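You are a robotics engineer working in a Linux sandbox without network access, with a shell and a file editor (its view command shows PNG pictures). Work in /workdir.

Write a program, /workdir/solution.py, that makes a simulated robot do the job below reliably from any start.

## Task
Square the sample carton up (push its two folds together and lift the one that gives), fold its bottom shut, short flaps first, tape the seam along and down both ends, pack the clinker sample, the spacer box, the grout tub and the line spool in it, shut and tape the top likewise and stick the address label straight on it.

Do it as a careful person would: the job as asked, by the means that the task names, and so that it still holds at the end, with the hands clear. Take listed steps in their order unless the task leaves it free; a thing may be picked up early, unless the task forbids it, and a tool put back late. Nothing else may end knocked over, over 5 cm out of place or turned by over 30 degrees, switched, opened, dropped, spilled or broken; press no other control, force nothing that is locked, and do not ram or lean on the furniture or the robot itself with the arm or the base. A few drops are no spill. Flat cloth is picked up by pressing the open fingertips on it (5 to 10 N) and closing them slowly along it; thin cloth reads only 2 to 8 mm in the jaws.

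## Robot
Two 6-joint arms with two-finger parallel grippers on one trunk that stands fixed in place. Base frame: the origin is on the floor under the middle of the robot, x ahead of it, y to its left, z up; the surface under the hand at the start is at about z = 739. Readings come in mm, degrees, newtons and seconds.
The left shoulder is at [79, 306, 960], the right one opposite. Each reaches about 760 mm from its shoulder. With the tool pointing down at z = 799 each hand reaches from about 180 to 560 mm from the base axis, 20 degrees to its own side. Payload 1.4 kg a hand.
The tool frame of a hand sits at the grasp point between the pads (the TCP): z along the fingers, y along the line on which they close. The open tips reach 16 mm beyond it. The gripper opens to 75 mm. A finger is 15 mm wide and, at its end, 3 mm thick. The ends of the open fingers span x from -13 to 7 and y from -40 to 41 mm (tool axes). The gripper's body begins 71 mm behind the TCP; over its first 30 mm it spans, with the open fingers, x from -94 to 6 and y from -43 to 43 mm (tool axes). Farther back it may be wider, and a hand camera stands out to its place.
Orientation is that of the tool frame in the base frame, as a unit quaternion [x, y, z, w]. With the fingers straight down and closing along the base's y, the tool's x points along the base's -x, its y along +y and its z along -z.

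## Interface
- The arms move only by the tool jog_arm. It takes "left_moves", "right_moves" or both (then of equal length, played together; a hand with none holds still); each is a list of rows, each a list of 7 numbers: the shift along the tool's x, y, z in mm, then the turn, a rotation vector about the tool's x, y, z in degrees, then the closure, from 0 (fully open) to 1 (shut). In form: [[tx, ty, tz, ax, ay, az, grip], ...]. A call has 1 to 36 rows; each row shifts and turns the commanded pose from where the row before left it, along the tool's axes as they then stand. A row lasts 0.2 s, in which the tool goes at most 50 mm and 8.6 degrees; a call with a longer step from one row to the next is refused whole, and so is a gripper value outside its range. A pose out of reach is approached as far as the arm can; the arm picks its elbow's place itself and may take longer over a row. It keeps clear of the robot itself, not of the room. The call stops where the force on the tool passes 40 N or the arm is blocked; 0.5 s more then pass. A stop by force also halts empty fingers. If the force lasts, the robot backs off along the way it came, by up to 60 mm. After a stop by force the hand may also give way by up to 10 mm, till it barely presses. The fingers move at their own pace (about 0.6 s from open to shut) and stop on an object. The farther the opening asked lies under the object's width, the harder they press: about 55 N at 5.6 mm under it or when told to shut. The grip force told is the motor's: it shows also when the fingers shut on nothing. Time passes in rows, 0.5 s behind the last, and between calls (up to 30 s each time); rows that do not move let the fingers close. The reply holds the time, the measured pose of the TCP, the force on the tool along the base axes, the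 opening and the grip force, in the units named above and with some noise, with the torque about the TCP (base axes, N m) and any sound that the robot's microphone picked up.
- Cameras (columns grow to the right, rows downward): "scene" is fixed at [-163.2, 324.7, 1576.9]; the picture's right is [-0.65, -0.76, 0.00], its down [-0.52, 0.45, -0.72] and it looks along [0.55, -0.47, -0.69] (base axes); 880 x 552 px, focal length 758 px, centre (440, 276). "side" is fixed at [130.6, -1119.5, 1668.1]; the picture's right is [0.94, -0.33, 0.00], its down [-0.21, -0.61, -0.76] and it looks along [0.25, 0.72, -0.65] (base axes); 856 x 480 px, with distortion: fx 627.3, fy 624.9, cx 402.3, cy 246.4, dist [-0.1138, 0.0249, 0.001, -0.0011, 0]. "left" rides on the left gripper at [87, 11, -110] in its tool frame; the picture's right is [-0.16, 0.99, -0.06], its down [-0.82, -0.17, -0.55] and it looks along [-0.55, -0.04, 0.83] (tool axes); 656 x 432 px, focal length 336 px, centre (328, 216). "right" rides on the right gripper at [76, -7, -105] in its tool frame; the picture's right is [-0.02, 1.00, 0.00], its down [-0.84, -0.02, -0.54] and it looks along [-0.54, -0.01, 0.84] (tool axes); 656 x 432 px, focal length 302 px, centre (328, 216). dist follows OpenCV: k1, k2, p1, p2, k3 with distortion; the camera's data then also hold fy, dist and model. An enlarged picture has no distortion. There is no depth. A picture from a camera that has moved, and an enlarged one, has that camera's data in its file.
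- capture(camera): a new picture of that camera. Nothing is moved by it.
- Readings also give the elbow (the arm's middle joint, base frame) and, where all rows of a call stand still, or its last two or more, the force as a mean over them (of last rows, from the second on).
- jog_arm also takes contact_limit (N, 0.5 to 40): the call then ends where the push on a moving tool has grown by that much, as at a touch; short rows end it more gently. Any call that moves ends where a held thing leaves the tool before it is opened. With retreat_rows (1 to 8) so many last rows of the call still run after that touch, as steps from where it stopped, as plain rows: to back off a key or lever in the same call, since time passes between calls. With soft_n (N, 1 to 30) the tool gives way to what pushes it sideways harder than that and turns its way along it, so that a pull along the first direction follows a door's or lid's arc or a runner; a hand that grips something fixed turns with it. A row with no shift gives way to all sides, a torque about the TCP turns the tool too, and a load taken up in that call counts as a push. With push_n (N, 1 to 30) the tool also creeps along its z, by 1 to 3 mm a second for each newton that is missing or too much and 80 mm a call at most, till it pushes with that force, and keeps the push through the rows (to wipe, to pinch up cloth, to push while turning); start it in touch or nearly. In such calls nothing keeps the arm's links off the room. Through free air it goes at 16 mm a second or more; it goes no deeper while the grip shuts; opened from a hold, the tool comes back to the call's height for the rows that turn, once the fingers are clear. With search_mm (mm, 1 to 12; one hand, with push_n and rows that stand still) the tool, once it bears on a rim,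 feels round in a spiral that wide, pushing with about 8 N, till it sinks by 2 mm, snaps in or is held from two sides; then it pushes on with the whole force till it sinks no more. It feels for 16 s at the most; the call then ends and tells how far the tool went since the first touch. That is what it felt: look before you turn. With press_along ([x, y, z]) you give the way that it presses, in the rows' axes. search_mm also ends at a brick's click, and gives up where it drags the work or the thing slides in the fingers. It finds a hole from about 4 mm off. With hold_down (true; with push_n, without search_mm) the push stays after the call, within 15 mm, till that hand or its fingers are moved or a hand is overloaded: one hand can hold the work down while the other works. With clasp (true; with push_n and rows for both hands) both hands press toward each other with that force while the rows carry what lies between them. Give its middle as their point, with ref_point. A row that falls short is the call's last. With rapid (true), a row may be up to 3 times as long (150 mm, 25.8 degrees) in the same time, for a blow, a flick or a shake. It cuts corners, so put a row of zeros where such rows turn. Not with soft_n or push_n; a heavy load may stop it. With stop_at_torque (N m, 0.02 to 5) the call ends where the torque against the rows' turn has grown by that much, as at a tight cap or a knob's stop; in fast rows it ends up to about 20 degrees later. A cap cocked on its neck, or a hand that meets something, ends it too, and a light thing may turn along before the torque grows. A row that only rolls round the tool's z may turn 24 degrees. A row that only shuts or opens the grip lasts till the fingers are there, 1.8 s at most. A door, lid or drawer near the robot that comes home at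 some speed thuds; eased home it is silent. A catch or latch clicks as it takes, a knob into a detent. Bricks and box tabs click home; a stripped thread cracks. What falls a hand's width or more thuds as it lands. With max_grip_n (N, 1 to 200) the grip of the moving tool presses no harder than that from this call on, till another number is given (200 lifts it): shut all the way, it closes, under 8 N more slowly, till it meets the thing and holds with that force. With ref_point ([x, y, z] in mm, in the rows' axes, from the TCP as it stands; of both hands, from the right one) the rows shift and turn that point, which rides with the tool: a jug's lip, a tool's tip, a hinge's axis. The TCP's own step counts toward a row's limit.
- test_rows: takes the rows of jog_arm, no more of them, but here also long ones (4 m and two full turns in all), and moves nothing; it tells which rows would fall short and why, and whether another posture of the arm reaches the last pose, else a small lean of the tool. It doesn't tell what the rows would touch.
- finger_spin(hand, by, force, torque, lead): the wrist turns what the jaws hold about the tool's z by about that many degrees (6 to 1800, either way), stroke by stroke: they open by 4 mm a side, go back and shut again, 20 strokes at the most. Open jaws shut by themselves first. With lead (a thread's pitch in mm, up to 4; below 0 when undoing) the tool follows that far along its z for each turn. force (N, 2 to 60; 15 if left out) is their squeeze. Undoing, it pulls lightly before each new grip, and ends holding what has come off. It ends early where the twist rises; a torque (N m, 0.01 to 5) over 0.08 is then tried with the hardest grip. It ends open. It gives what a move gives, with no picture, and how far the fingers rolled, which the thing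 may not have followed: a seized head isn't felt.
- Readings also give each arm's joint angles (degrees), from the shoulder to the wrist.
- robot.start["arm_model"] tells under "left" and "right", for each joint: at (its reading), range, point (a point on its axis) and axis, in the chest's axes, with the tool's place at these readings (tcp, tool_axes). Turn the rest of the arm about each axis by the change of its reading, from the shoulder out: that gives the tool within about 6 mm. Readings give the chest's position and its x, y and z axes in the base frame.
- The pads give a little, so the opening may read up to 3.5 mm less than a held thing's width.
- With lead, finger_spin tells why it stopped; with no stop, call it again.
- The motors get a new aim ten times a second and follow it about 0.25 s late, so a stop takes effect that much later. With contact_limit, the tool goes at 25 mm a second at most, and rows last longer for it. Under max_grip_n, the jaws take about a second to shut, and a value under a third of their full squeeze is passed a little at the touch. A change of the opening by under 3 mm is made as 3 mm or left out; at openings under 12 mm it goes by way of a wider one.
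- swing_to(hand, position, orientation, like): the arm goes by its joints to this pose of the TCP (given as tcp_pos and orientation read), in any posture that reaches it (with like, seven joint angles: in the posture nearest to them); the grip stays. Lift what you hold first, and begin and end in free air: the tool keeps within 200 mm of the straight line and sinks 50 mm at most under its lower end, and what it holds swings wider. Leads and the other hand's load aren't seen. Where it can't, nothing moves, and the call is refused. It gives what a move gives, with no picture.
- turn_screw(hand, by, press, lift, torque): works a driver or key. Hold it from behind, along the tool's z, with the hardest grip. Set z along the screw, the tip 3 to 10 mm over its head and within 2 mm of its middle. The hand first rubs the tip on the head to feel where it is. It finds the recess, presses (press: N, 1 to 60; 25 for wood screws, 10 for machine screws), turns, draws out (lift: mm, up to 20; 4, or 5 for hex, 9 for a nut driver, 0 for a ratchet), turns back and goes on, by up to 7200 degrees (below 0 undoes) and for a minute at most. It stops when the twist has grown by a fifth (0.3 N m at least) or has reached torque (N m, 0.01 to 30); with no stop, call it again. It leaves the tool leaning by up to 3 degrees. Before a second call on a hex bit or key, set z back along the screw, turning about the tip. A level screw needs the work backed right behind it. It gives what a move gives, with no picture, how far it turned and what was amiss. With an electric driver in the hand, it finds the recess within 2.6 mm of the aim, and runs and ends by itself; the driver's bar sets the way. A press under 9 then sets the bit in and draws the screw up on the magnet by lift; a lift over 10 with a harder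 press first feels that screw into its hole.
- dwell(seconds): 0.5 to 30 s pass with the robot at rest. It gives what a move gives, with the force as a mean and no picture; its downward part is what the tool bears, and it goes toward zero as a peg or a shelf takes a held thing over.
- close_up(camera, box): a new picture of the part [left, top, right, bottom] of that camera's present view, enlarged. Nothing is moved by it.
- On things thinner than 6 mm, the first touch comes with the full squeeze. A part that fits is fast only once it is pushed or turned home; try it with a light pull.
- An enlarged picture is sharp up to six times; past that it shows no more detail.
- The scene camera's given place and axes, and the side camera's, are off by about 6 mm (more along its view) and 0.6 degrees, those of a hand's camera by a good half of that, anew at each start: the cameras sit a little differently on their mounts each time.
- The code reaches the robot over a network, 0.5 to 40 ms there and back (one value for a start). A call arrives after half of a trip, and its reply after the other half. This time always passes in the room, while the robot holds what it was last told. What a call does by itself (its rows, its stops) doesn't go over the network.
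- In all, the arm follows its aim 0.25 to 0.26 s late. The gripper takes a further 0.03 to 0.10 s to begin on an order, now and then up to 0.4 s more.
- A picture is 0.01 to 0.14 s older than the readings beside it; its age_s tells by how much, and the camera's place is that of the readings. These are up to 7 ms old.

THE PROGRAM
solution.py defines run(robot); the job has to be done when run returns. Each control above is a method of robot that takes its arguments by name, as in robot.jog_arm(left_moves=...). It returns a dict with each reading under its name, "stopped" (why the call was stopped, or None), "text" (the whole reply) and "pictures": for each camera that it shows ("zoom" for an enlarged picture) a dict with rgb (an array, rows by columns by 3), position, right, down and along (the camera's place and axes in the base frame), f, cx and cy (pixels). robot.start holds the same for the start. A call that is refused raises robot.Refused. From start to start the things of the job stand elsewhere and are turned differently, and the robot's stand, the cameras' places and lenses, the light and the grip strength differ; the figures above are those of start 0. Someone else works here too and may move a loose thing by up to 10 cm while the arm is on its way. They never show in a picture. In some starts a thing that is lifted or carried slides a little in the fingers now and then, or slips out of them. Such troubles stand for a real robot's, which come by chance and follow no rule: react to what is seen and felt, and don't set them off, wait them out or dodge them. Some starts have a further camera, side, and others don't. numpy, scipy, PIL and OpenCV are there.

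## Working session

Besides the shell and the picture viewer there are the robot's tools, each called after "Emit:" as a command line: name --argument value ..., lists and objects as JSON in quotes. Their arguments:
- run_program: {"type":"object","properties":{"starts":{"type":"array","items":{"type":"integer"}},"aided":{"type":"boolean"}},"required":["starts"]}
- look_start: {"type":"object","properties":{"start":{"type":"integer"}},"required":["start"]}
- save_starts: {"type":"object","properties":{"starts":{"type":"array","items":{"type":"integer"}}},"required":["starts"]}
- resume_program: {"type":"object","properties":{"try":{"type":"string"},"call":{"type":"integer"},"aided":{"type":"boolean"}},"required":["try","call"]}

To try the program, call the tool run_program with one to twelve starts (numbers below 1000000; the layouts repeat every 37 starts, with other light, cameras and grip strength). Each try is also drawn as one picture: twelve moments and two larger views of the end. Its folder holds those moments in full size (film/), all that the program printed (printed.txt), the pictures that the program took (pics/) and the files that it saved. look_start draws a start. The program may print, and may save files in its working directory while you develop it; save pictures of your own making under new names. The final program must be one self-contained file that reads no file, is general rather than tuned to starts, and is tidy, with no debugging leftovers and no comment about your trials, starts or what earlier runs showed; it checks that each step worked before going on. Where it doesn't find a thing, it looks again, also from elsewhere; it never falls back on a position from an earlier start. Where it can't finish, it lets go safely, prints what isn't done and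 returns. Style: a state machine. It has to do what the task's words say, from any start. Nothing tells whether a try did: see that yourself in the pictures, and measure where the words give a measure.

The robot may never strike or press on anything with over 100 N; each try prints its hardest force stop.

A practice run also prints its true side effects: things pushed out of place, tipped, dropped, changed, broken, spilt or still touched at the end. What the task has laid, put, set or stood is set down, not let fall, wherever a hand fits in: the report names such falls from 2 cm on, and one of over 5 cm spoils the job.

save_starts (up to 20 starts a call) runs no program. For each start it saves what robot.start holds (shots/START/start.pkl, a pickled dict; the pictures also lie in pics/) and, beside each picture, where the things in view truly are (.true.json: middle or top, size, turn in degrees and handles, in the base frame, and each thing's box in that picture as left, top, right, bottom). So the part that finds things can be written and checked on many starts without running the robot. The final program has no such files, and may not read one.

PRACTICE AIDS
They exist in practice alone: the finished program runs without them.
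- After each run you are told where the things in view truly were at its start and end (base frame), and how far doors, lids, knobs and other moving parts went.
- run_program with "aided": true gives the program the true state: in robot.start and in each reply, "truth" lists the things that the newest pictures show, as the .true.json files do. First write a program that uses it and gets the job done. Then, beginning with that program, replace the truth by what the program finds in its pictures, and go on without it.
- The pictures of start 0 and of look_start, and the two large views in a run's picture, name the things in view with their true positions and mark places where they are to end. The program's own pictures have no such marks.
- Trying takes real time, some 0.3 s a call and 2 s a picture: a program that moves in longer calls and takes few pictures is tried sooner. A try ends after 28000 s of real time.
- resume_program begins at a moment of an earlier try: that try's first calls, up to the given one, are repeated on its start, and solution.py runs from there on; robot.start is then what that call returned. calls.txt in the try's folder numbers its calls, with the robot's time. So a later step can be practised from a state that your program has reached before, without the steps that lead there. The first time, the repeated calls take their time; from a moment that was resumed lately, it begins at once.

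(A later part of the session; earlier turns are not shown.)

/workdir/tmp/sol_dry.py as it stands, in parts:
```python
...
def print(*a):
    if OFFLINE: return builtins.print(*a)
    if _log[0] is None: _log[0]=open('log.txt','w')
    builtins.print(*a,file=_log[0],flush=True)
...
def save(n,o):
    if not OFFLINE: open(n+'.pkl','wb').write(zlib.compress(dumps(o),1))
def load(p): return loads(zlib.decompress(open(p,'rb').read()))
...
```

```bash
cd /workdir && grep -n "label\|LABEL" solution.py | cut -c1-170
```

```text
1:"""Make up a flat carton, pack it, tape it shut and label it, with two arms.
25:CARTON, GUN, FEEDER = "sample carton", "tape gun", "label feeder"
1071:    """The label feeder, by the middle of its label; x points from the label's free end into the feeder."""
1129:    "label feeder": Kind(feeder, (), range(-48, 49, 6)),
1145:LABEL = (-37.0, 0.0)
1146:HELD_LABEL = pose((LABEL[0], 9, TOP + 74), rot(40 * X))
1365:    """The legs of taking the label by its free end and peeling it off the feeder; twist turns the tool against the label."""
1373:    """The legs of laying the label beside the seam, far end first, and of drawing the fingers out from under it."""
1375:        return on(hand, box, (LABEL[0], y, TOP + height), pointing(-90, pitch) @ twist)
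1587:    def label_shows(self):
1590:    def label_place(self, expected, spread):
1591:        """The label's middle and turn (x, y, yaw) on the carton, if the last views show it near a pose, else None."""
1995:         "shut and tape the top", "stick the label on", "put the tape gun back")
2035:        print("Not done: " + "; ".join(self.to_do) if self.to_do else "The carton is packed, taped and labelled.")
2066:        if step == "stick the label on":
2067:            return self.stick_label if len(self.left.load) else self.peel_label
2628:    def peel_label(self):
2629:        """Peel the label off the feeder, held so that it can be laid along the seam."""
2640:        legs, self.twist = choose(ways, score, "take the label", 10)
2645:        return self.stick_label
2647:    def stick_label(self):
2648:        """Lay the label beside the seam, hold it down while the left hand draws out, and dab it on."""
2655:        held = self.scene.label_place(box @ HELD_LABEL, (5, 5, 5, 5, 2, 4))
2657:            raise Trouble("the label is not in the left hand")
2658:        spot = box @ placed(*LABEL, -held[2]) @ pose(-held[0] * X)
2659:        lay = left.choose((laying(left, spot, pitch, self.twist) for pitch in (64, 58, 70)), "lay the label")
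2663:                      lambda axes: right.margin(whole(pressing(right, box, LABEL, axes, 0)), self.rig.obstacles("backdrop", CARTON), 0),
2664:                      "press the label")
2665:        press = pressing(right, box, (LABEL[0], -20), axes, 12)
2674:            right.move(*whole(pressing(right, box, (LABEL[0], y), axes, 6)), step=14)
2676:        if not self.scene.label_shows():
2677:            raise Trouble("the label is not on the carton")
2678:        stuck = self.scene.label_place(box @ pose((*LABEL, TOP + 1)), (8, 8, 0, 0, 0, 4))
2680:            print(f"The label lies {abs(stuck[2]):.0f} degrees askew.")
```

View /workdir/runs/123_start321/film.png

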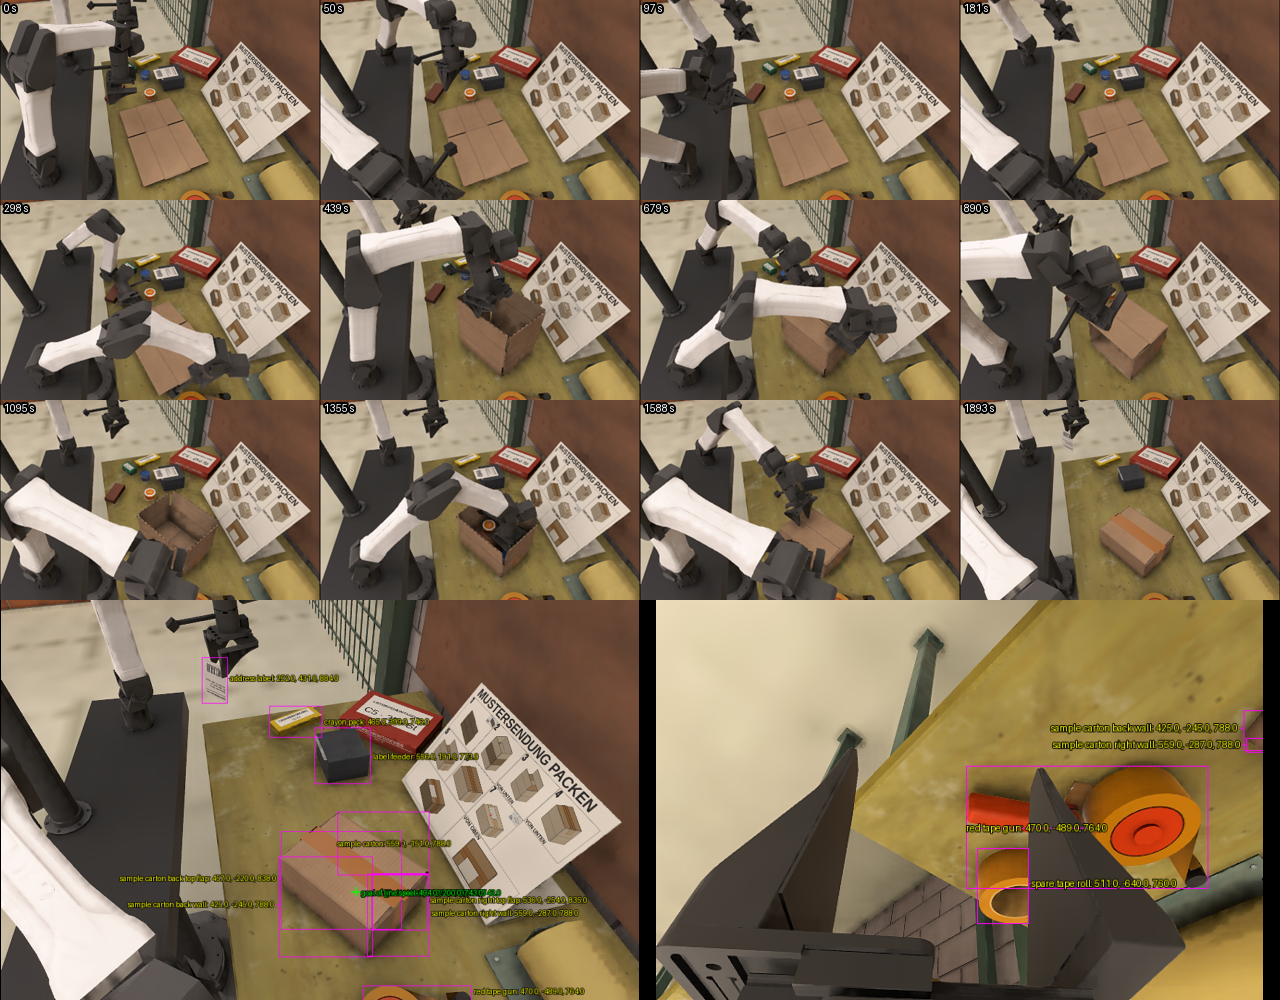

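```bash
cd /workdir && sed -n 1360,1392p solution.py; sed -n 1575,1605p solution.py; sed -n 1990,2125p solution.py; sed -n 2620,2694p solution.py
```

```text
        for pitch, aside, roll in itertools.product((25, 40, 55), (0, -30, 30), (0, 90, -90)):
            yield hauling(hand, vec(*place[:2], place[-1] + 2), shift, pointing(yaw + aside, pitch, roll), TIP, 5)


def peeling(hand, place, pitch, twist):
    """The legs of taking the label by its free end and peeling it off the feeder; twist turns the tool against the label."""
    def at(x, z):
        return on(hand, placed(*place, 75), (x, 0, z), pointing(0, pitch) @ twist)

    return {"reach": [at(-88, 22), at(-70, 8), at(-44, 0)], "peel": [at(-42, 15), at(-35, 40), at(-20, 70), at(-10, 100), at(-10, 140)]}


def laying(hand, box, pitch, twist):
    """The legs of laying the label beside the seam, far end first, and of drawing the fingers out from under it."""
    def at(y, height):
        return on(hand, box, (LABEL[0], y, TOP + height), pointing(-90, pitch) @ twist)

    return {"reach": [at(44, 100)], "lay": [at(44 - height ** 2 / 220, height) for height in (55, 40, 25, 12, 5)],
            "open": [at(44, 9)], "leave": [at(100, 9), at(150, 45)]}


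# ---------------------------------------------------------------- the scene

LINE_OF_SIGHT = unit((-0.3, 0, 0.95))


class Scene:
    """Where the things are, as last seen, and the ways to look at them."""

    def __init__(self, rig):
        self.rig, self.places, self.views = rig, {}, []
        self.carton = self.edge = None


    def covered(self, spots, aside, outward=Z):
        """For each of the spots that is in sight, whether something other than card shows there; walls may lie in shade."""
        values = (self.contrast(spot, aside, outward) for spot in spots)
        return [value > (0.075 if outward[2] else 0.045) for value in values if value is not None]

    def tape_shows(self):
        """Whether the last views show tape along the seam, and whether on each end wall, as far as that is in sight."""
        top = self.covered([(0, y, TOP + 2) for y in range(-90, 91, 30)], 45 * X)
        ends = (self.covered([(0, way * (END + 3), z) for z in (24, 30)], 45 * X, way * Y) for way in (1, -1))
        return 2 * sum(top) > len(top), *(any(end) or not end for end in ends)

    def label_shows(self):
        return any(self.covered([(x, y, TOP + 2) for x in (-40, -55) for y in (-20, 0, 20)], 85 * Y))

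    def label_place(self, expected, spread):
        """The label's middle and turn (x, y, yaw) on the carton, if the last views show it near a pose, else None."""
        def blocks(*miss):
            return [Block(expected @ pose(miss[:3], rot(miss[3:])), (76, 114, 1))]

        miss, quality = fit(blocks, np.zeros(6), spread, self.views)
        return (*(inverse(self.carton.frame) @ blocks(*miss)[0].frame)[:2, 3], miss[5]) if quality > 0.3 else None

    def read_flaps(self):
        """Take the angles of all flaps from the last views; what lies under a folded flap is shut, and likely so under tape."""
        self.expect(dict.fromkeys(range(4), 90))
        front = self.flap_angle(FRONT, 0.15 * self.tape_shows()[0])
        self.expect({FRONT: front, BACK: front})
        self.expect({BACK: self.flap_angle(BACK, 0.15 if front > 72 else 0.05)})
        for k in (LEFT, RIGHT) * int(self.carton.flaps[2:].max() < 22):
            self.expect({k: self.flap_angle(k, 0)})

WORK_PLACES = ((470, -225, 33), (485, -200, 35), (445, -250, 30))
HAND_OVER = vec(340, 20)
SLOTS = {"grout tub": (-12, -74), "line spool": (40, 72), "clinker sample": (-26, 22), "spacer box": (38, -8)}
STEPS = ("find the things", "square the carton up", "shut and tape the bottom", *(f"pack the {name}" for name in SLOTS),
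         "shut and tape the top", "stick the label on", "put the tape gun back")


def swept(frame, xs, ys):
    """Balls that cover a rectangle on the bench."""
    x, y = (np.linspace(low + 20, high - 20, int(high - low) // 30) for low, high in (xs, ys))
    return carried(frame, np.array([(*point, 20, 20) for point in itertools.product(x, y)]))


def work_space(place):
    """The part of the bench that the carton and the hands need at a work place."""
    return np.vstack([swept(placed(*place), (-115, 120), (-150, 150)), swept(placed(*place), (-85, 0), (-230, -150)),
                      swept(placed(*place), (-40, 40), (140, 200))])


class Job:
    """The state machine: each state is a method that does and checks one step and returns the next state."""

    def __init__(self, robot):
        self.rig = Rig(robot)
        self.left, self.right = self.rig.hands
        self.scene = Scene(self.rig)
        self.porter = Porter(self.rig, self.scene)
        self.work_place = self.gun_home = self.squaring = self.fork = self.twist = None
        self.pushes = {form: itertools.cycle(pushes) for form, pushes in PUSHES.items()}
        self.to_do, self.history, self.rivals = list(STEPS), [], []
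        self.flaps_apart, self.strip = False, None

    def run(self):
        state = self.survey
        while self.to_do and self.count(self.recover) < 7 and self.count(state) < 30:
            self.history.append((self.to_do[0], state))
            try:
                state = state()
            except (Trouble, ValueError) as trouble:
                print(f"Trouble in trying to {self.to_do[0]}: {trouble}")
                state = self.recover
        for move in (self.let_go, *(functools.partial(hand.travel, REST[hand.side]) for hand in self.rig.hands)):
            with contextlib.suppress(Trouble, ValueError):
                move()
        print("Not done: " + "; ".join(self.to_do) if self.to_do else "The carton is packed, taped and labelled.")

    def count(self, state, recent=0):
        """How often a state has been entered for the present step, at all or among some recent states."""
        return self.history[-recent:].count((self.to_do[0], state))

    def step_done(self):
        del self.to_do[0]
        return self.decide

    def decide(self):
        """Choose the state that suits the carton and the next step."""
        carton, step = self.scene.carton, self.to_do[0]
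        if self.scene.places[GUN][3]:
            return self.lay_gun
        if step == "square the carton up":
            return self.clear if carton.corner < 42 else self.step_done()
        if carton.lying:
            return self.stand
        if self.strip:
            return self.check_tape
        if carton.corner < 76 and not carton.sealed and carton.flaps.max() < 20:
            return self.true_up
        if step.startswith(("shut", "pack")) and self.astray():
            return self.realign
        if step.startswith("pack") and not carton.sealed:
            return self.tip_over
        if carton.flaps[:2].min() < 10 and not self.flaps_apart:
            return self.spread
        if step.startswith("shut"):
            return self.ready_gun
        if step == "stick the label on":
            return self.stick_label if len(self.left.load) else self.peel_label
        return self.pack if step.startswith("pack") else self.tidy

    def recover(self):
        """Free the hands and see how things stand; an item that keeps making trouble has to wait for the others."""
        self.let_go()
        if self.to_do[0] == "find the things":
            return self.survey
        carton = self.inspect(shift=14, turn=6, corner=8 * (not self.scene.carton.sealed), flaps=3, rivals=self.rivals)
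        self.rivals = []
        if carton.corner < 8:
            self.scene.note(CARTON, carton.place)
            self.find_flat_carton()
        if self.to_do[0].startswith("shut") and not carton.lying and not self.strip:
            self.scene.read_flaps()
        if self.to_do[0].startswith("pack") and self.count(self.recover) % 2 == 0:
            self.to_do.sort(key=lambda step, stuck=self.to_do[0]: (not step.startswith("pack"), step == stuck))
        return self.decide

    # ---- shared moves

    def let_go(self):
        for hand in self.rig.hands[::-1]:
            hand.back_off()
        if self.porter.under_way:
            self.porter.break_off()

    def astray(self):
        """Whether the carton is too far off the work place; with its long flaps down, only once that may have made trouble."""
        carton = self.scene.carton
        miss = carton.place - self.work_place
        matters = carton.flaps[2:].min() < 45 or self.count(self.recover) > 0
        return matters and max(norm(miss[:2]) / 9, abs(miss[2]) / 2) > 1 + 0.3 * self.count(self.realign, 8)

    def watch(self, hand):
        """Stand by, looking at the carton."""
        post = self.scene.viewpoint(hand, self.scene.carton.frame[:3, 3], *((420, 50) if hand is self.right else (540, 0)))
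        hand.travel(post, None if len(hand.load) else 75)

    def watch_with_both(self):
        """A right hand that has reached across draws back first; where a hand finds no way, the other one makes room."""
        across = self.right.tool[1, 3] > -60
        for hand in self.rig.hands[::-1] if across else self.rig.hands:
            try:
                self.watch(hand)
            except Trouble:
                hand.other.travel(REST[hand.other.side])
                self.watch(hand)
                self.watch(hand.other)

    def inspect(self, **doubts):
        self.watch_with_both()
        self.right.move(self.right.aim)
        return self.follow(**doubts)

    def follow(self, **doubts):
        if not self.scene.track(**doubts):
            raise Trouble("the carton is not as expected")
        return self.scene.carton
                       for room, hand, grip in holds[:4 * tries])

        if self.porter.plan(name, hands, site).margin < least:
            self.park(name, outline(carton.blocks()), handy)
        self.porter.bring(name, hands, site)
        self.scene.track()
        return self.step_done()

    def peel_label(self):
        """Peel the label off the feeder, held so that it can be laid along the seam."""
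        left, box = self.left, self.scene.carton.frame
        self.scene.look(left, vec(*self.scene.places[FEEDER][:2], 75), 280)
        self.scene.locate(FEEDER, left)
        twists = [rot(roll * Z) @ rot(aside * Y) for aside in (0, -20, 20, -40, 40) for roll in (-90, 90)]
        ways = ((peeling(left, self.scene.places[FEEDER], pitch, twist), twist) for twist in twists for pitch in (72, 80, 64, 56))

        def score(way):
            return min(left.margin(whole(way[0]), self.rig.obstacles("backdrop", FEEDER), 26),
                       left.margin(whole(laying(left, box, 64, way[1])), self.rig.obstacles("backdrop", CARTON), 0))

        legs, self.twist = choose(ways, score, "take the label", 10)
        left.reach(legs["reach"], 26)
        left.grip(0, hold=3)
        left.carry(string_of_balls(30 * Z, 110 * Z, 35, 3))
        left.move(*legs["peel"], step=6)
        return self.stick_label

    def stick_label(self):
        """Lay the label beside the seam, hold it down while the left hand draws out, and dab it on."""
        left, right = self.rig.hands
        box = self.scene.carton.frame
        left.travel(laying(left, box, 64, self.twist)["reach"][0], step=20)
        left.carry()
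        left.settle()
        self.scene.views = self.scene.glance(box[:3, 3], 260)
        held = self.scene.label_place(box @ HELD_LABEL, (5, 5, 5, 5, 2, 4))
        if not held:
            raise Trouble("the label is not in the left hand")
        spot = box @ placed(*LABEL, -held[2]) @ pose(-held[0] * X)
        lay = left.choose((laying(left, spot, pitch, self.twist) for pitch in (64, 58, 70)), "lay the label")
        left.move(*lay["reach"], *lay["lay"], step=6)
        left.settle()
        axes = choose((pointing(yaw, pitch, roll) for pitch in (20, 35) for yaw in (50, 0, 90) for roll in (50, 0, -50)),
                      lambda axes: right.margin(whole(pressing(right, box, LABEL, axes, 0)), self.rig.obstacles("backdrop", CARTON), 0),
                      "press the label")
        press = pressing(right, box, (LABEL[0], -20), axes, 12)
        right.reach(press["reach"], 0)
        right.move(*press["press"], step=8)
        left.jaws = 15
        left.move(*lay["open"], hold=3)
        left.leave(lay["leave"], 7)
        self.watch(left)
        right.move(*press["leave"], step=12)
        for y in range(-50, 51, 20):
            right.move(*whole(pressing(right, box, (LABEL[0], y), axes, 6)), step=14)
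        box = self.inspect().frame
        if not self.scene.label_shows():
            raise Trouble("the label is not on the carton")
        stuck = self.scene.label_place(box @ pose((*LABEL, TOP + 1)), (8, 8, 0, 0, 0, 4))
        if stuck and abs(stuck[2]) > 8:
            print(f"The label lies {abs(stuck[2]):.0f} degrees askew.")
        return self.step_done()

    def tidy(self):
        """Put the gun back where it lay."""
        miss = self.scene.places[GUN][:3] - self.gun_home
        if norm(miss[:2]) < 25 and abs(wrap(miss[2])) < 12:
            return self.step_done()
        shifts = itertools.product(range(-20, 21, 10), range(-20, 21, 10), (0, -8, 8))
        self.shift_gun(iter(self.gun_home + sorted(shifts, key=norm)))
        return self.tidy


def run(robot):
    Job(robot).run()
```

```bash
cd /workdir && grep -n -i "stop\|force" runs/123_start321/calls.txt | cut -c1-250; sed -n 1395,1480p runs/123_start321/calls.txt | grep -v test_rows | cut -c1-160 | paste - - - ; ls runs/123_start321/pics | grep png | awk -F_ '$1>1380' | sort -n | tr '\n' ' '
```

```text
1396 1783.7 s jog_arm	1398 1791.5 s jog_arm	1400 1793.7 s jog_arm
1401 1794.4 s swing_to	1403 1795.2 s jog_arm	1404 1795.9 s swing_to
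1406 1796.7 s jog_arm	1407 1796.7 s capture	1408 1796.8 s capture
1409 1796.8 s close_up	1410 1796.9 s close_up	1412 1815.2 s jog_arm
1413 1816.0 s swing_to	1415 1816.7 s jog_arm	1416 1816.8 s capture
1417 1816.8 s capture	1418 1816.8 s close_up	1419 1816.9 s close_up
1421 1820.0 s jog_arm	1422 1820.8 s swing_to	1424 1821.5 s jog_arm
1425 1821.5 s capture	1426 1821.6 s close_up	1427 1821.7 s close_up
1429 1824.2 s jog_arm	1430 1825.0 s swing_to	1432 1825.7 s jog_arm
1433 1825.8 s capture	1434 1825.8 s close_up	1435 1825.8 s close_up
1437 1828.9 s jog_arm	1438 1829.7 s swing_to	1440 1830.4 s jog_arm
1441 1830.5 s capture	1442 1830.5 s close_up	1443 1830.5 s close_up
1445 1835.1 s jog_arm	1446 1835.8 s swing_to	1448 1836.6 s jog_arm
1449 1836.6 s capture	1450 1836.7 s close_up	1451 1836.7 s close_up
1453 1839.5 s jog_arm	1455 1840.2 s jog_arm	1457 1844.2 s jog_arm
1458 1845.0 s swing_to	1460 1845.8 s jog_arm	1461 1846.5 s swing_to
1463 1847.3 s jog_arm	1464 1847.3 s capture	1465 1847.3 s capture
1466 1847.4 s close_up	1467 1847.5 s close_up	1469 1848.4 s jog_arm
1471 1849.2 s jog_arm	1473 1850.0 s jog_arm	1474 1850.7 s swing_to
1476 1851.5 s jog_arm	1477 1852.2 s swing_to	1479 1853.0 s jog_arm
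1480 1853.0 s capture		
1393_left.png 1394_right.png 1395_zoom.png 1396_zoom.png 1421_right.png 1430_left.png 1431_right.png 1432_zoom.png 1433_zoom.png 1440_left.png 1441_left.png 1442_zoom.png 1443_zoom.png 1469_left.png 1470_right.png 1471_zoom.png 1472_zoom.png 1478_left.png 1479_left.png 1480_zoom.png 1481_zoom.png 1487_left.png 1488_zoom.png 1489_zoom.png 1495_left.png 1496_zoom.png 1497_zoom.png 1503_left.png 1504_zoom.png 1505_zoom.png 1511_left.png 1512_zoom.png 1513_zoom.png 1526_left.png 1527_right.png 1528_zoom.png 1529_zoom.png 1542_left.png 1543_right.png 1544_zoom.png 1545_zoom.png 1559_left.png 1560_right.png 1561_zoom.png 1562_zoom.png 1575_left.png 1576_right.png 1577_zoom.png 1578_zoom.png 1591_left.png 1592_right.png 1593_zoom.png 1594_zoom.png 1607_left.png 1608_right.png 1609_zoom.png 1610_zoom.png 
```

```bash
cd /workdir && python3 - <<'E'
from PIL import Image, ImageDraw
import json
d='runs/123_start321/pics/'
names=['1478_left','1487_left','1495_left','1503_left','1511_left','1513_zoom','1526_left','1528_zoom','1542_left']
W,H=520,342
im=Image.new('RGB',(W*3,H*3))
for i,n in enumerate(names):
    p=Image.open(d+n+'.png').convert('RGB'); p.thumbnail((W,H))
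    im.paste(p,(i%3*W,i//3*H)); ImageDraw.Draw(im).text((i%3*W+4,i//3*H+4),n,fill=(255,255,0))
    j=json.load(open(d+n+'.json')); print(n,[round(x) for x in j['position']],[round(x,2) for x in j['along']])
im.save('tmp/m321.png')
E
sed -n 1,5p runs/123_start321/calls.txt; grep -n "class Hand" -A230 solution.py | sed -n 1,260p
```

```text
1478_left [382, 227, 1044] [0.75, -0.26, -0.6]
1487_left [330, 239, 1074] [0.75, -0.26, -0.61]
1495_left [325, 184, 1077] [0.79, -0.05, -0.62]
1503_left [341, 114, 1078] [0.74, 0.22, -0.63]
1511_left [393, 344, 1072] [0.5, -0.63, -0.59]
1513_zoom [730, 606, 1493] [-0.38, -0.6, -0.7]
1526_left [231, 100, 1157] [0.55, -0.75, -0.38]
1528_zoom [342, -640, 1493] [0.12, 0.68, -0.72]
1542_left [230, 101, 1156] [0.55, -0.75, -0.38]
1 0.1 s test_rows
2 7.9 s jog_arm
3 7.9 s test_rows
4 9.0 s jog_arm
5 9.8 s swing_to
434:class Hand:
435-    """One arm. Its targets are true tool poses, or aims that also exert a force."""
436-
437-    FRICTION = vec(0.15, 0.3, 0.22, 0.2, 0.27, 0.25)
438-
439-    def __init__(self, rig, side, start):
440-        self.rig, self.side, self.way = rig, side, 1 if side == "left" else -1
441-        self.model, self.chain = (Chain(start["arm_model"][side], vec(*start["chest position"])) for _ in range(2))
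442-        self.chain.base = pose(-BENCH_HEIGHT * Z)
443-        self.take(start)
444-        self.camera = inverse(self.read) @ camera_pose(start["pictures"][side])
445-        self.mount = np.eye(4)
446-        self.jaws = self.width
447-        self.load, self.weight, self.load_centre = np.zeros((0, 4)), 0.0, np.zeros(3)
448-        self.start_from_here()
449-
450-    def take(self, reply):
451-        self.read = pose(reply[self.side + "_tcp_pos"], Rotation.from_quat(reply[self.side + "_orientation"]).as_matrix())
452-        self.joints = np.array(reply[self.side + "_joint angles"])[Chain.USED]
453-        self.force = np.array(reply.get(self.side + "_mean force", reply[self.side + "_wrist_force"]))
454-        self.width = reply[self.side + "_gripper_width"]
455-
456-    def start_from_here(self):
457-        self.command, self.aim, self.lead = self.read, Aim(self.tool, -self.sag(self.tool)), np.zeros(6)
458-
459-    def carry(self, balls=(), weight=0.0, centre=(0, 0, 0)):
460-        """Tell what the hand holds: its balls, its weight and where that acts, in the tool frame."""
461-        tool, give = self.aim.tool, self.aim.give + self.sag(self.aim.tool)
462-        self.load, self.weight, self.load_centre = np.reshape(balls, (-1, 4)), weight, centre
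463-        self.aim = Aim(tool, give - self.sag(tool))
464-
465-    def sag(self, tool):
466-        return self.pushing(tool, apply(tool, self.load_centre), self.weight * Z).give if self.weight else np.zeros(6)
467-
468-    @property
469-    def other(self):
470-        return self.rig.right if self is self.rig.left else self.rig.left
471-
472-    @property
473-    def tool(self):
474-        """Where the tool truly is."""
475-        return self.chain.forward(self.joints + self.chain.droop(self.joints))
476-
477-    def bearing(self, point):
478-        """The heading from the arm's foot to a point."""
479-        return heading(point - apply(self.chain.base, self.chain.foot))
480-
481-    def shape(self, width=None):
482-        lens = self.camera[:3, 3] - 7 * self.camera[:3, 2]
483-        width = max(self.width, self.jaws) if width is None else width
484-        return np.vstack([[(*lens, 17)], string_of_balls(lens, vec(5, 0, -115), 7, 8)[2:], hand_balls(round(width)), self.load])
485-
486-    def body(self):
487-        return self.chain.balls(self.joints, self.shape())
488-
489-    def pushing(self, tool, point, force):
490-        return Aim(tool, self.chain.give(self.chain.solve(tool)[0], point, force))
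491-
492-    def lag(self, spot, way):
493-        """How far a spot of the hand stays behind its aim along a way, and the force that would take it there."""
494-        point = apply(self.aim.tool, spot)
495-        distance = (point - apply(self.tool, spot)) @ way
496-        return distance, distance / (1000 * np.radians(self.pushing(self.aim.tool, point, way).give) ** 2 @ Chain.STIFFNESS)
497-
498-    def readings_for(self, tool):
499-        joints, spare = self.chain.solve(tool)
500-        if spare < -8:
501-            raise Trouble(f"the {self.side} hand cannot reach {tool[:3, 3].round()}")
502-        return joints - self.chain.droop(joints)
503-
504-    def command_for(self, joints, aim):
505-        low, high = self.model.range.T
506-        joints = joints + aim.give + self.sag(aim.tool)
507-        return self.model.forward(np.clip(joints, np.maximum(low + 1, vec(-180, -180, 22, -180, 0, -180)), high - 1))
508-
509-    def rows_to(self, aim, count):
510-        """Rows (command, aim, lead) to an aim; each joint is led on by as much as its friction holds it back."""
511-        start, out = self.aim, []
512-        before = self.readings_for(start.tool)
513-        for share in np.linspace(0, 1, count + 1)[1:]:
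514-            self.aim = Aim(blend(start.tool, aim.tool, share), start.give + share * (aim.give - start.give))
515-            joints = self.readings_for(self.aim.tool)
516-            self.lead = np.clip(self.lead + joints - before,
517-                                np.minimum(self.lead, -self.FRICTION), np.maximum(self.lead, self.FRICTION))
518-            out.append((self.command_for(joints + self.lead, self.aim), self.aim, self.lead))
519-            before = joints
520-        return out
521-
522-    def steps(self, commands):
523-        """The robot's rows that lead through these commands."""
524-        steps = [inverse(a) @ b for a, b in zip([self.command, *commands], commands)]
525-        return [np.round([*step[:3, 3], *turn_of(step), np.clip(1 - self.jaws / 75, 0, 1)], 7).tolist() for step in steps]
526-
527-    def move(self, *targets, **how):
528-        return self.rig.move({self: targets}, **how)
529-
530-    def settle(self):
531-        """In free air, take out the error that friction has left."""
532-        for gain in (1.0, 0.8):
533-            error = gap(self.tool, self.aim.tool)[0]
534-            if error < 1.8:
535-                break
536-            self.lead = self.lead + gain * min(1, 10 / error) * (self.readings_for(self.aim.tool) - self.joints)
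537-            self.move(self.aim, hold=1)
538-
539-    def grip(self, width, force=200.0, hold=1):
540-        self.jaws = width
541-        return self.move(self.aim, hold=hold, max_grip_n=force)
542-
543-    def clearance(self, joints, blocks=None, width=None):
544-        """Room around the arm in one posture or a stack of them."""
545-        balls = self.chain.balls(joints, self.shape(width))
546-        return np.minimum(block_clearance(balls, self.rig.obstacles() if blocks is None else blocks),
547-                          block_clearance(balls[..., :-3, :], trunk(self.chain.base)) - 15)
548-
549-    def margin(self, targets, blocks=None, width=None):
550-        """How well the arm can take all these poses: its least room in mm, a degree to a joint's end counting as 3."""
551-        postures, least = [], math.inf
552-        for target in targets:
553-            joints, spare = self.chain.solve(as_aim(target).tool)
554-            if spare < 0:
555-                return spare - 100
556-            postures.append(joints)
557-            least = min(least, 3 * spare)
558-        return min(least, self.clearance(np.array(postures), blocks, width).min())
559-
560-    def choose(self, ways, purpose, width=0, beside=()):
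561-        """The first way (name of a leg: its targets) of working on the carton that the arm can take well.
562-
563-        Beside are targets that the other hand has to go through while this one presses.
564-        """
565-        blocks = self.rig.obstacles("backdrop", CARTON)
566-
567-        def score(legs):
568-            margin = self.margin(whole(legs), blocks, width)
569-            if beside and margin > -3:
570-                margin = min(margin, ball_clearance(self.sweep(legs["press"], width), self.other.sweep(beside)) - 4)
571-            if beside and margin > -3 and self.rig.arms_meet(self, legs["press"][-1:], beside):
572-                margin = -math.inf
573-            return margin
574-
575-        return choose(ways, score, purpose)
576-
577-    def sweep(self, targets, width=None):
578-        """The balls that the arm fills at all of these targets."""
579-        return np.vstack(self.chain.balls([self.chain.solve(as_aim(target).tool)[0] for target in targets], self.shape(width)))
580-
581-    def free_room(self, berth, joints):
582-        """Room around the arm, with so many times the berth given to the other one; the wrist has to stay ahead of the foot."""
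583-        apart = ball_clearance(self.chain.balls(joints, self.shape()), self.other.body())
584-        return np.min([self.clearance(joints), apart / berth, self.chain.outreach(joints) - 10], axis=0)
585-
586-    def travel(self, target, jaws=None, step=35.0):
587-        """Go to a pose round all known obstacles; a swing on the spot then rids the command of the rows' summed errors."""
588-        tool = as_aim(target).tool
589-        if jaws is not None:
590-            self.jaws = jaws
591-        self.lead = np.clip(self.lead, -self.FRICTION, self.FRICTION)
592-        for margin, berth in ((30, 1.8), (30, 3), (12, 3.5), (12, 7), (12, 1)):
593-            ends = (self.chain.solve(end)[0] for end in (self.aim.tool, tool))
594-            way = route(self.chain, *ends, functools.partial(self.free_room, berth), margin)
595-            if way is not None:
596-                with contextlib.suppress(Hindrance):
597-                    self.move(*self.chain.forward(way[:-1]), tool, step=step)
598-                    break
599-        else:
600-            raise Trouble(f"the {self.side} hand finds no free way to {tool[:3, 3].round()}")
601-        with contextlib.suppress(Trouble):
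602-            self.rig.call("swing_to", hand=self.side, position=self.command[:3, 3].tolist(),
603-                          orientation=Rotation.from_matrix(self.command[:3, :3]).as_quat().tolist(),
604-                          like=np.insert(self.joints, 2, 0).tolist())
605-
606-    def reach(self, targets, jaws):
607-        """Travel to the first target and go on straight, coming to rest exactly on the last."""
608-        self.travel(targets[0], jaws)
609-        self.move(*targets[1:], step=12)
610-        self.settle()
611-
612-    def leave(self, targets, step=12):
613-        """Draw back from the carton, and make sure that it does not come along."""
614-        self.move(*targets, step=step, hold=1)
615-        if gap(self.tool, self.aim.tool)[0] > 14:
616-            raise Trouble(f"the {self.side} hand is caught")
617-
618-    def back_off(self):
619-        """Stop pressing, let go of what is gripped but not carried, and draw back into free air."""
620-        self.move(self.tool, step=10)
621-        if self.jaws == 0 and self.width > 1.2 and not len(self.load):
622-            self.grip(self.width + 21, hold=2)
623-        ways = [shifted(self.aim.tool, up * Z - back * self.aim.tool[:3, 2])
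624-                for back, up in ((60, 20), (45, 45), (0, 70), (60, 0), (25, 10), (0, 25))]
625-        if self.clearance(self.joints) < 25:
626-            self.move(choose(ways, lambda way: self.margin([way]), "draw back", least=-60), step=10)
627-
628-
629-class Rig:
630-    """Both arms, the cameras and the things (name: blocks) that the arms have to keep off."""
631-
632-    def __init__(self, robot):
633-        self.robot = robot
634-        self.left, self.right = self.hands = [Hand(self, side, robot.start) for side in SIDES]
635-        self.fixed = {name: View(name, picture, shifted(camera_pose(picture), -BENCH_HEIGHT * Z), [])
636-                      for name, picture in robot.start["pictures"].items() if name not in SIDES}
637-        self.things = {}
638-
639-    def obstacles(self, *but):
640-        return [block for name, blocks in self.things.items() if name not in but for block in blocks]
641-
642-    def call(self, control, **arguments):
643-        try:
644-            reply = getattr(self.robot, control)(**arguments)
645-        except self.robot.Refused as refusal:
646-            raise Trouble(f"{control} was refused: {refusal}") from None
647-        for hand in self.hands:
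648-            if hand.side + "_tcp_pos" in reply:
649-                hand.take(reply)
650-        return reply
651-
652-    def move(self, paths, step=35.0, turn=7.0, hold=0, **options):
653-        """Lead one hand or both (hand: targets) straight from target to target, in step; tell what was heard."""
654-        before = {hand: (hand.aim, hand.lead) for hand in paths}
655-        rows = {hand: [] for hand in paths}
656-        try:
657-            for targets in zip(*paths.values()):
658-                aims = dict(zip(paths, map(as_aim, targets)))
659-                gaps = [gap(*(hand.command_for(hand.readings_for(a.tool), a) for a in (hand.aim, aim)))
660-                        for hand, aim in aims.items()]
661-                count = max(1, *(math.ceil(max(way / step, angle / turn)) for way, angle in gaps))
662-                for hand, aim in aims.items():
663-                    rows[hand] += hand.rows_to(aim, count)
664-        finally:
```

View /workdir/tmp/m321.png

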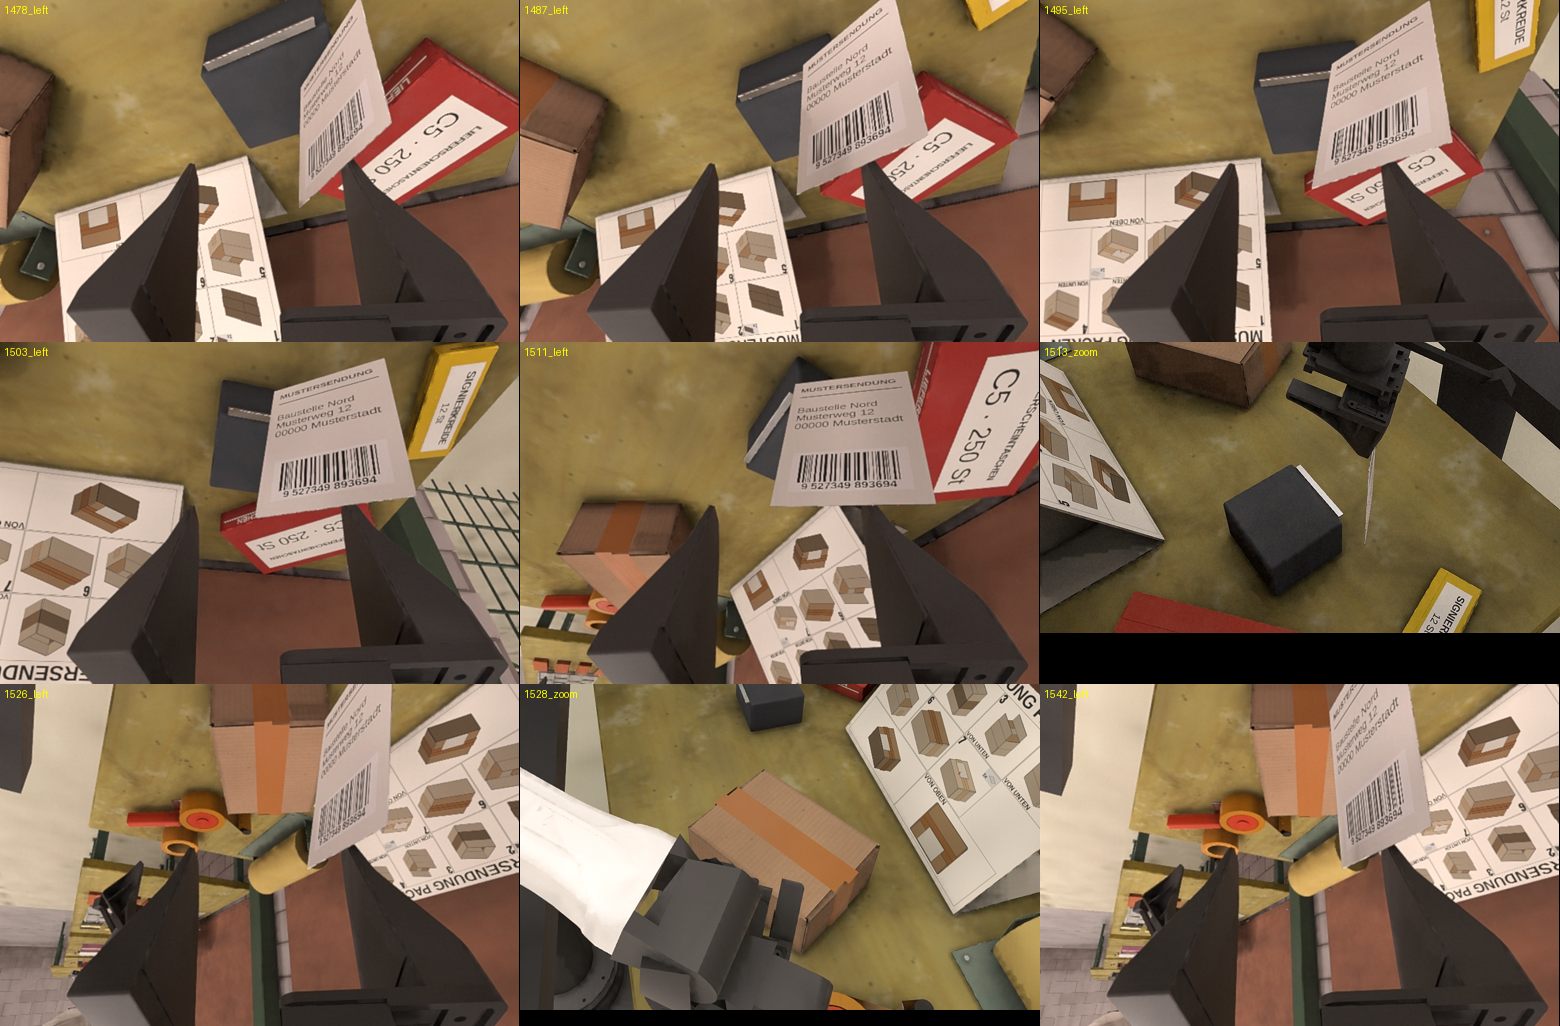

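```bash
cd /workdir && sed -n 1355,1402p runs/123_start321/calls.txt | paste - - - -; echo; echo ---322; tail -150 runs/123_start322/calls.txt | head -80 | paste - - - -; sed -n 664,720p solution.py
```

```text
1355 1730.9 s test_rows	1356 1732.7 s jog_arm	1357 1733.4 s swing_to	1358 1733.4 s test_rows
1359 1734.2 s jog_arm	1360 1734.2 s capture	1361 1734.3 s test_rows	1362 1741.0 s jog_arm
1363 1741.8 s swing_to	1364 1741.8 s test_rows	1365 1744.4 s jog_arm	1366 1745.1 s swing_to
1367 1745.1 s test_rows	1368 1745.9 s jog_arm	1369 1745.9 s capture	1370 1745.9 s capture
1371 1746.0 s close_up	1372 1746.0 s close_up	1373 1759.9 s test_rows	1374 1763.4 s jog_arm
1375 1764.2 s swing_to	1376 1764.2 s test_rows	1377 1765.0 s jog_arm	1378 1765.0 s capture
1379 1765.0 s capture	1380 1765.1 s close_up	1381 1765.1 s close_up	1382 1766.3 s test_rows
1383 1774.0 s jog_arm	1384 1774.1 s test_rows	1385 1776.9 s jog_arm	1386 1777.7 s swing_to
1387 1777.7 s test_rows	1388 1779.2 s jog_arm	1389 1779.2 s test_rows	1390 1780.2 s jog_arm
1391 1780.2 s test_rows	1392 1780.9 s jog_arm	1393 1781.0 s test_rows	1394 1781.7 s jog_arm
1395 1781.7 s test_rows	1396 1783.7 s jog_arm	1397 1783.8 s test_rows	1398 1791.5 s jog_arm
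1399 1791.5 s test_rows	1400 1793.7 s jog_arm	1401 1794.4 s swing_to	1402 1794.5 s test_rows

---322
1350 1626.3 s jog_arm	1351 1626.4 s test_rows	1352 1627.9 s jog_arm	1353 1627.9 s test_rows
1354 1629.7 s jog_arm	1355 1629.7 s test_rows	1356 1631.9 s jog_arm	1357 1631.9 s test_rows
1358 1633.7 s jog_arm	1359 1633.7 s test_rows	1360 1641.5 s jog_arm	1361 1641.5 s test_rows
1362 1643.6 s jog_arm	1363 1644.4 s swing_to	1364 1644.4 s test_rows	1365 1645.1 s jog_arm
1366 1645.2 s capture	1367 1645.3 s test_rows	1368 1652.0 s jog_arm	1369 1652.8 s swing_to
1370 1652.8 s test_rows	1371 1655.3 s jog_arm	1372 1656.1 s swing_to	1373 1656.1 s test_rows
1374 1656.8 s jog_arm	1375 1656.9 s capture	1376 1656.9 s capture	1377 1657.0 s close_up
1378 1657.0 s close_up	1379 1657.2 s test_rows	1380 1661.2 s jog_arm	1381 1661.9 s swing_to
1382 1662.0 s test_rows	1383 1662.7 s jog_arm	1384 1662.7 s capture	1385 1662.8 s capture
1386 1662.8 s close_up	1387 1662.9 s close_up	1388 1663.8 s test_rows	1389 1671.6 s jog_arm
1390 1671.7 s test_rows	1391 1673.2 s jog_arm	1392 1674.0 s swing_to	1393 1674.0 s test_rows
1394 1675.5 s jog_arm	1395 1675.5 s test_rows	1396 1677.1 s jog_arm	1397 1677.1 s test_rows
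1398 1683.1 s jog_arm	1399 1684.0 s test_rows	1400 1689.5 s jog_arm	1401 1690.2 s swing_to
1402 1690.3 s capture	1403 1690.3 s capture	1404 1690.4 s close_up	1405 1690.4 s close_up
1406 1690.5 s test_rows	1407 1695.0 s jog_arm	1408 1695.1 s test_rows	1409 1696.0 s jog_arm
1410 1696.0 s test_rows	1411 1697.0 s jog_arm	1412 1697.0 s test_rows	1413 1701.6 s jog_arm
1414 1702.3 s swing_to	1415 1702.3 s test_rows	1416 1703.3 s jog_arm	1417 1703.3 s test_rows
1418 1705.5 s jog_arm	1419 1705.6 s test_rows	1420 1706.9 s jog_arm	1421 1707.0 s test_rows
1422 1711.3 s jog_arm	1423 1711.4 s test_rows	1424 1718.7 s jog_arm	1425 1719.5 s swing_to
1426 1719.5 s test_rows	1427 1721.4 s jog_arm	1428 1721.5 s test_rows	1429 1724.8 s jog_arm
        finally:
            for hand in paths:
                hand.aim, hand.lead = before[hand]
        rows = {hand: part + part[-1:] * hold for hand, part in rows.items()}
        return "".join(self.jog({hand: part[first:first + 36] for hand, part in rows.items()}, options)
                       for first in range(0, len(rows[hand]), 36))

    def arms_meet(self, hand, first, then):
        """Whether the arms would meet if a hand went through some targets and the other one then through its own."""
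        paths = {hand: first + first[-1:] * len(then), hand.other: [hand.other.aim] * len(first) + then}
        moves = {hand.side + "_moves": hand.steps([hand.command_for(hand.readings_for(aim.tool), aim) for aim in path])
                 for hand, path in paths.items()}
        return "other arm" in self.call("test_rows", **moves)["text"]

    def jog(self, rows, options):
        moves = {hand.side + "_moves": hand.steps([row[0] for row in part]) for hand, part in rows.items()}
        verdict = self.call("test_rows", **moves)["text"]
        if "fall short" in verdict:
            raise Hindrance(verdict)
        reply = self.call("jog_arm", **moves, **options)
        stop = reply["stopped"] or next((key for key in reply if "out of reach" in key), None)
        for hand, part in rows.items():
            hand.command, hand.aim, hand.lead = part[-1]
            if stop:
                hand.start_from_here()
        if stop:
            raise Trouble(stop)
        return str(reply.get("heard", ""))

    def view_of(self, camera, picture):
        if camera in SIDES:
            hand = self.hands[SIDES.index(camera)]
            correction = hand.tool @ hand.mount @ inverse(hand.model.forward(hand.joints))
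        else:
            correction = self.fixed[camera].frame @ inverse(self.fixed[camera].told)
        return View(camera, picture, correction @ camera_pose(picture), [hand.body() for hand in self.hands])

    def see(self, camera):
        return self.view_of(camera, self.call("capture", camera=camera)["pictures"][camera])

    def close_ups(self, centre, radius):
        """Enlarged pictures of a ball of space from the fixed cameras."""
        views = []
        for camera, whole in self.fixed.items():
            middle, reach, size = whole.project(centre), radius / whole.scale(centre), whole.rgb.shape[1::-1]
            box = np.clip([middle - reach, middle + reach], 0, size).astype(int)
            if (box[1] - box[0]).min() > max(16, 0.6 * reach):
                reply = self.call("close_up", camera=camera, box=box.ravel().tolist())
                views.append(self.view_of(camera, reply["pictures"]["zoom"]))
        return views


# ---------------------------------------------------------------- calibration

SURVEY = {"left": [(-4, 30, 67, 75, 83, -70), (19, 40, 51, 75, 85, -101), (63, 26, 106, 10, 130, -108),
                   (77, -5, 134, 27, 132, -89), (81, 26, 97, 67, 138, -99), (34, 40, 51, 75, 89, 12),
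                   (46, 33, 62, 71, 76, 89), (3, -6, 147, -5, 65, 108), (-32, -16, 141, 56, 38, 68),
```

```bash
cd /workdir && python3 - <<'E'
from PIL import Image, ImageDraw
import json
d='runs/123_start321/pics/'
names=['1430_left','1440_left','1441_left','1442_zoom','1443_zoom','1469_left']
W,H=520,342
im=Image.new('RGB',(W*3,H*2))
for i,n in enumerate(names):
    p=Image.open(d+n+'.png').convert('RGB'); p.thumbnail((W,H))
    im.paste(p,(i%3*W,i//3*H)); ImageDraw.Draw(im).text((i%3*W+4,i//3*H+4),n,fill=(255,255,0))
    j=json.load(open(d+n+'.json')); print(n,[round(x) for x in j['position']],[round(x,2) for x in j['along']])
im.save('tmp/m321.png')
E
ls -d runs/*_start25 runs/*_start284 runs/*_start247 runs/*_start210 2>/dev/null; cat exp/far.py; cat tools/mk.sh
```

```text
1430_left [232, 100, 1155] [0.55, -0.74, -0.38]
1440_left [382, 226, 1045] [0.75, -0.25, -0.61]
1441_left [382, 226, 1045] [0.75, -0.25, -0.61]
1442_zoom [342, -640, 1493] [0.12, 0.68, -0.72]
1443_zoom [730, 606, 1493] [-0.38, -0.6, -0.7]
1469_left [230, 101, 1157] [0.54, -0.75, -0.38]
runs/092_start25
runs/093_start25
runs/094_start25
runs/097_start247
runs/111_start284
runs/112_start284
runs/113_start284
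runs/114_start284
runs/115_start284
runs/116_start284
runs/117_start284

# dev: take the far tub with steep tilts, and haul it
def _sv(self,old=Job.survey):
    self.to_do[1:]=['t62','b62','t59','b59','haul','haul']; return old(self)
Job.survey=_sv
def _dec(self):
    s=self.to_do.pop(0); P=self.porter; L=self.left; n='grout tub'; p=self.scene.places[n]; LAST.setdefault('home',p[:3].copy())
    try:
        if s=='haul': P.haul(n,[L]); builtins.print('haul',I(p[:2]),'->',I(self.scene.places[n][:2]),I(true_place(n)[:2])); return self.decide
        g=handling(n,p).grips[-1 if s[1:]=='62' else -2]
        goals=[LAST['home']] if s[0]=='b' else list(itertools.islice(P.free_places(n,[(x,y,0) for x in range(340,480,20) for y in range(200,380,20)],np.array([[0,0,900,1.]])),12))
        t=P.take(P.approach(n,lambda:P.plan(n,[L],Site(goals),[g]))); w=L.width; P.put(t,11); self.scene.locate(n,L)
        builtins.print(s,'m%d'%t.margin,'w%.1f'%w,I(t.goal[:2]),'->',I(true_place(n)[:2]),TRUTH[n]['centre'][2])
    except Trouble as e: builtins.print(s,'TROUBLE',e); self.let_go()
    return self.decide
Job.decide=_dec
#!/bin/bash
# usage: [STOP=state] mk.sh : builds solution.py from src/*.py + dev logging
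cd /workdir; (cat src/*.py exp/dev.py exp/job.py "$@"; [ -n "$STOP" ] && echo "STOP='$STOP'"; echo "run=guarded(run)") > solution.py; python3 -m py_compile solution.py && echo built
```

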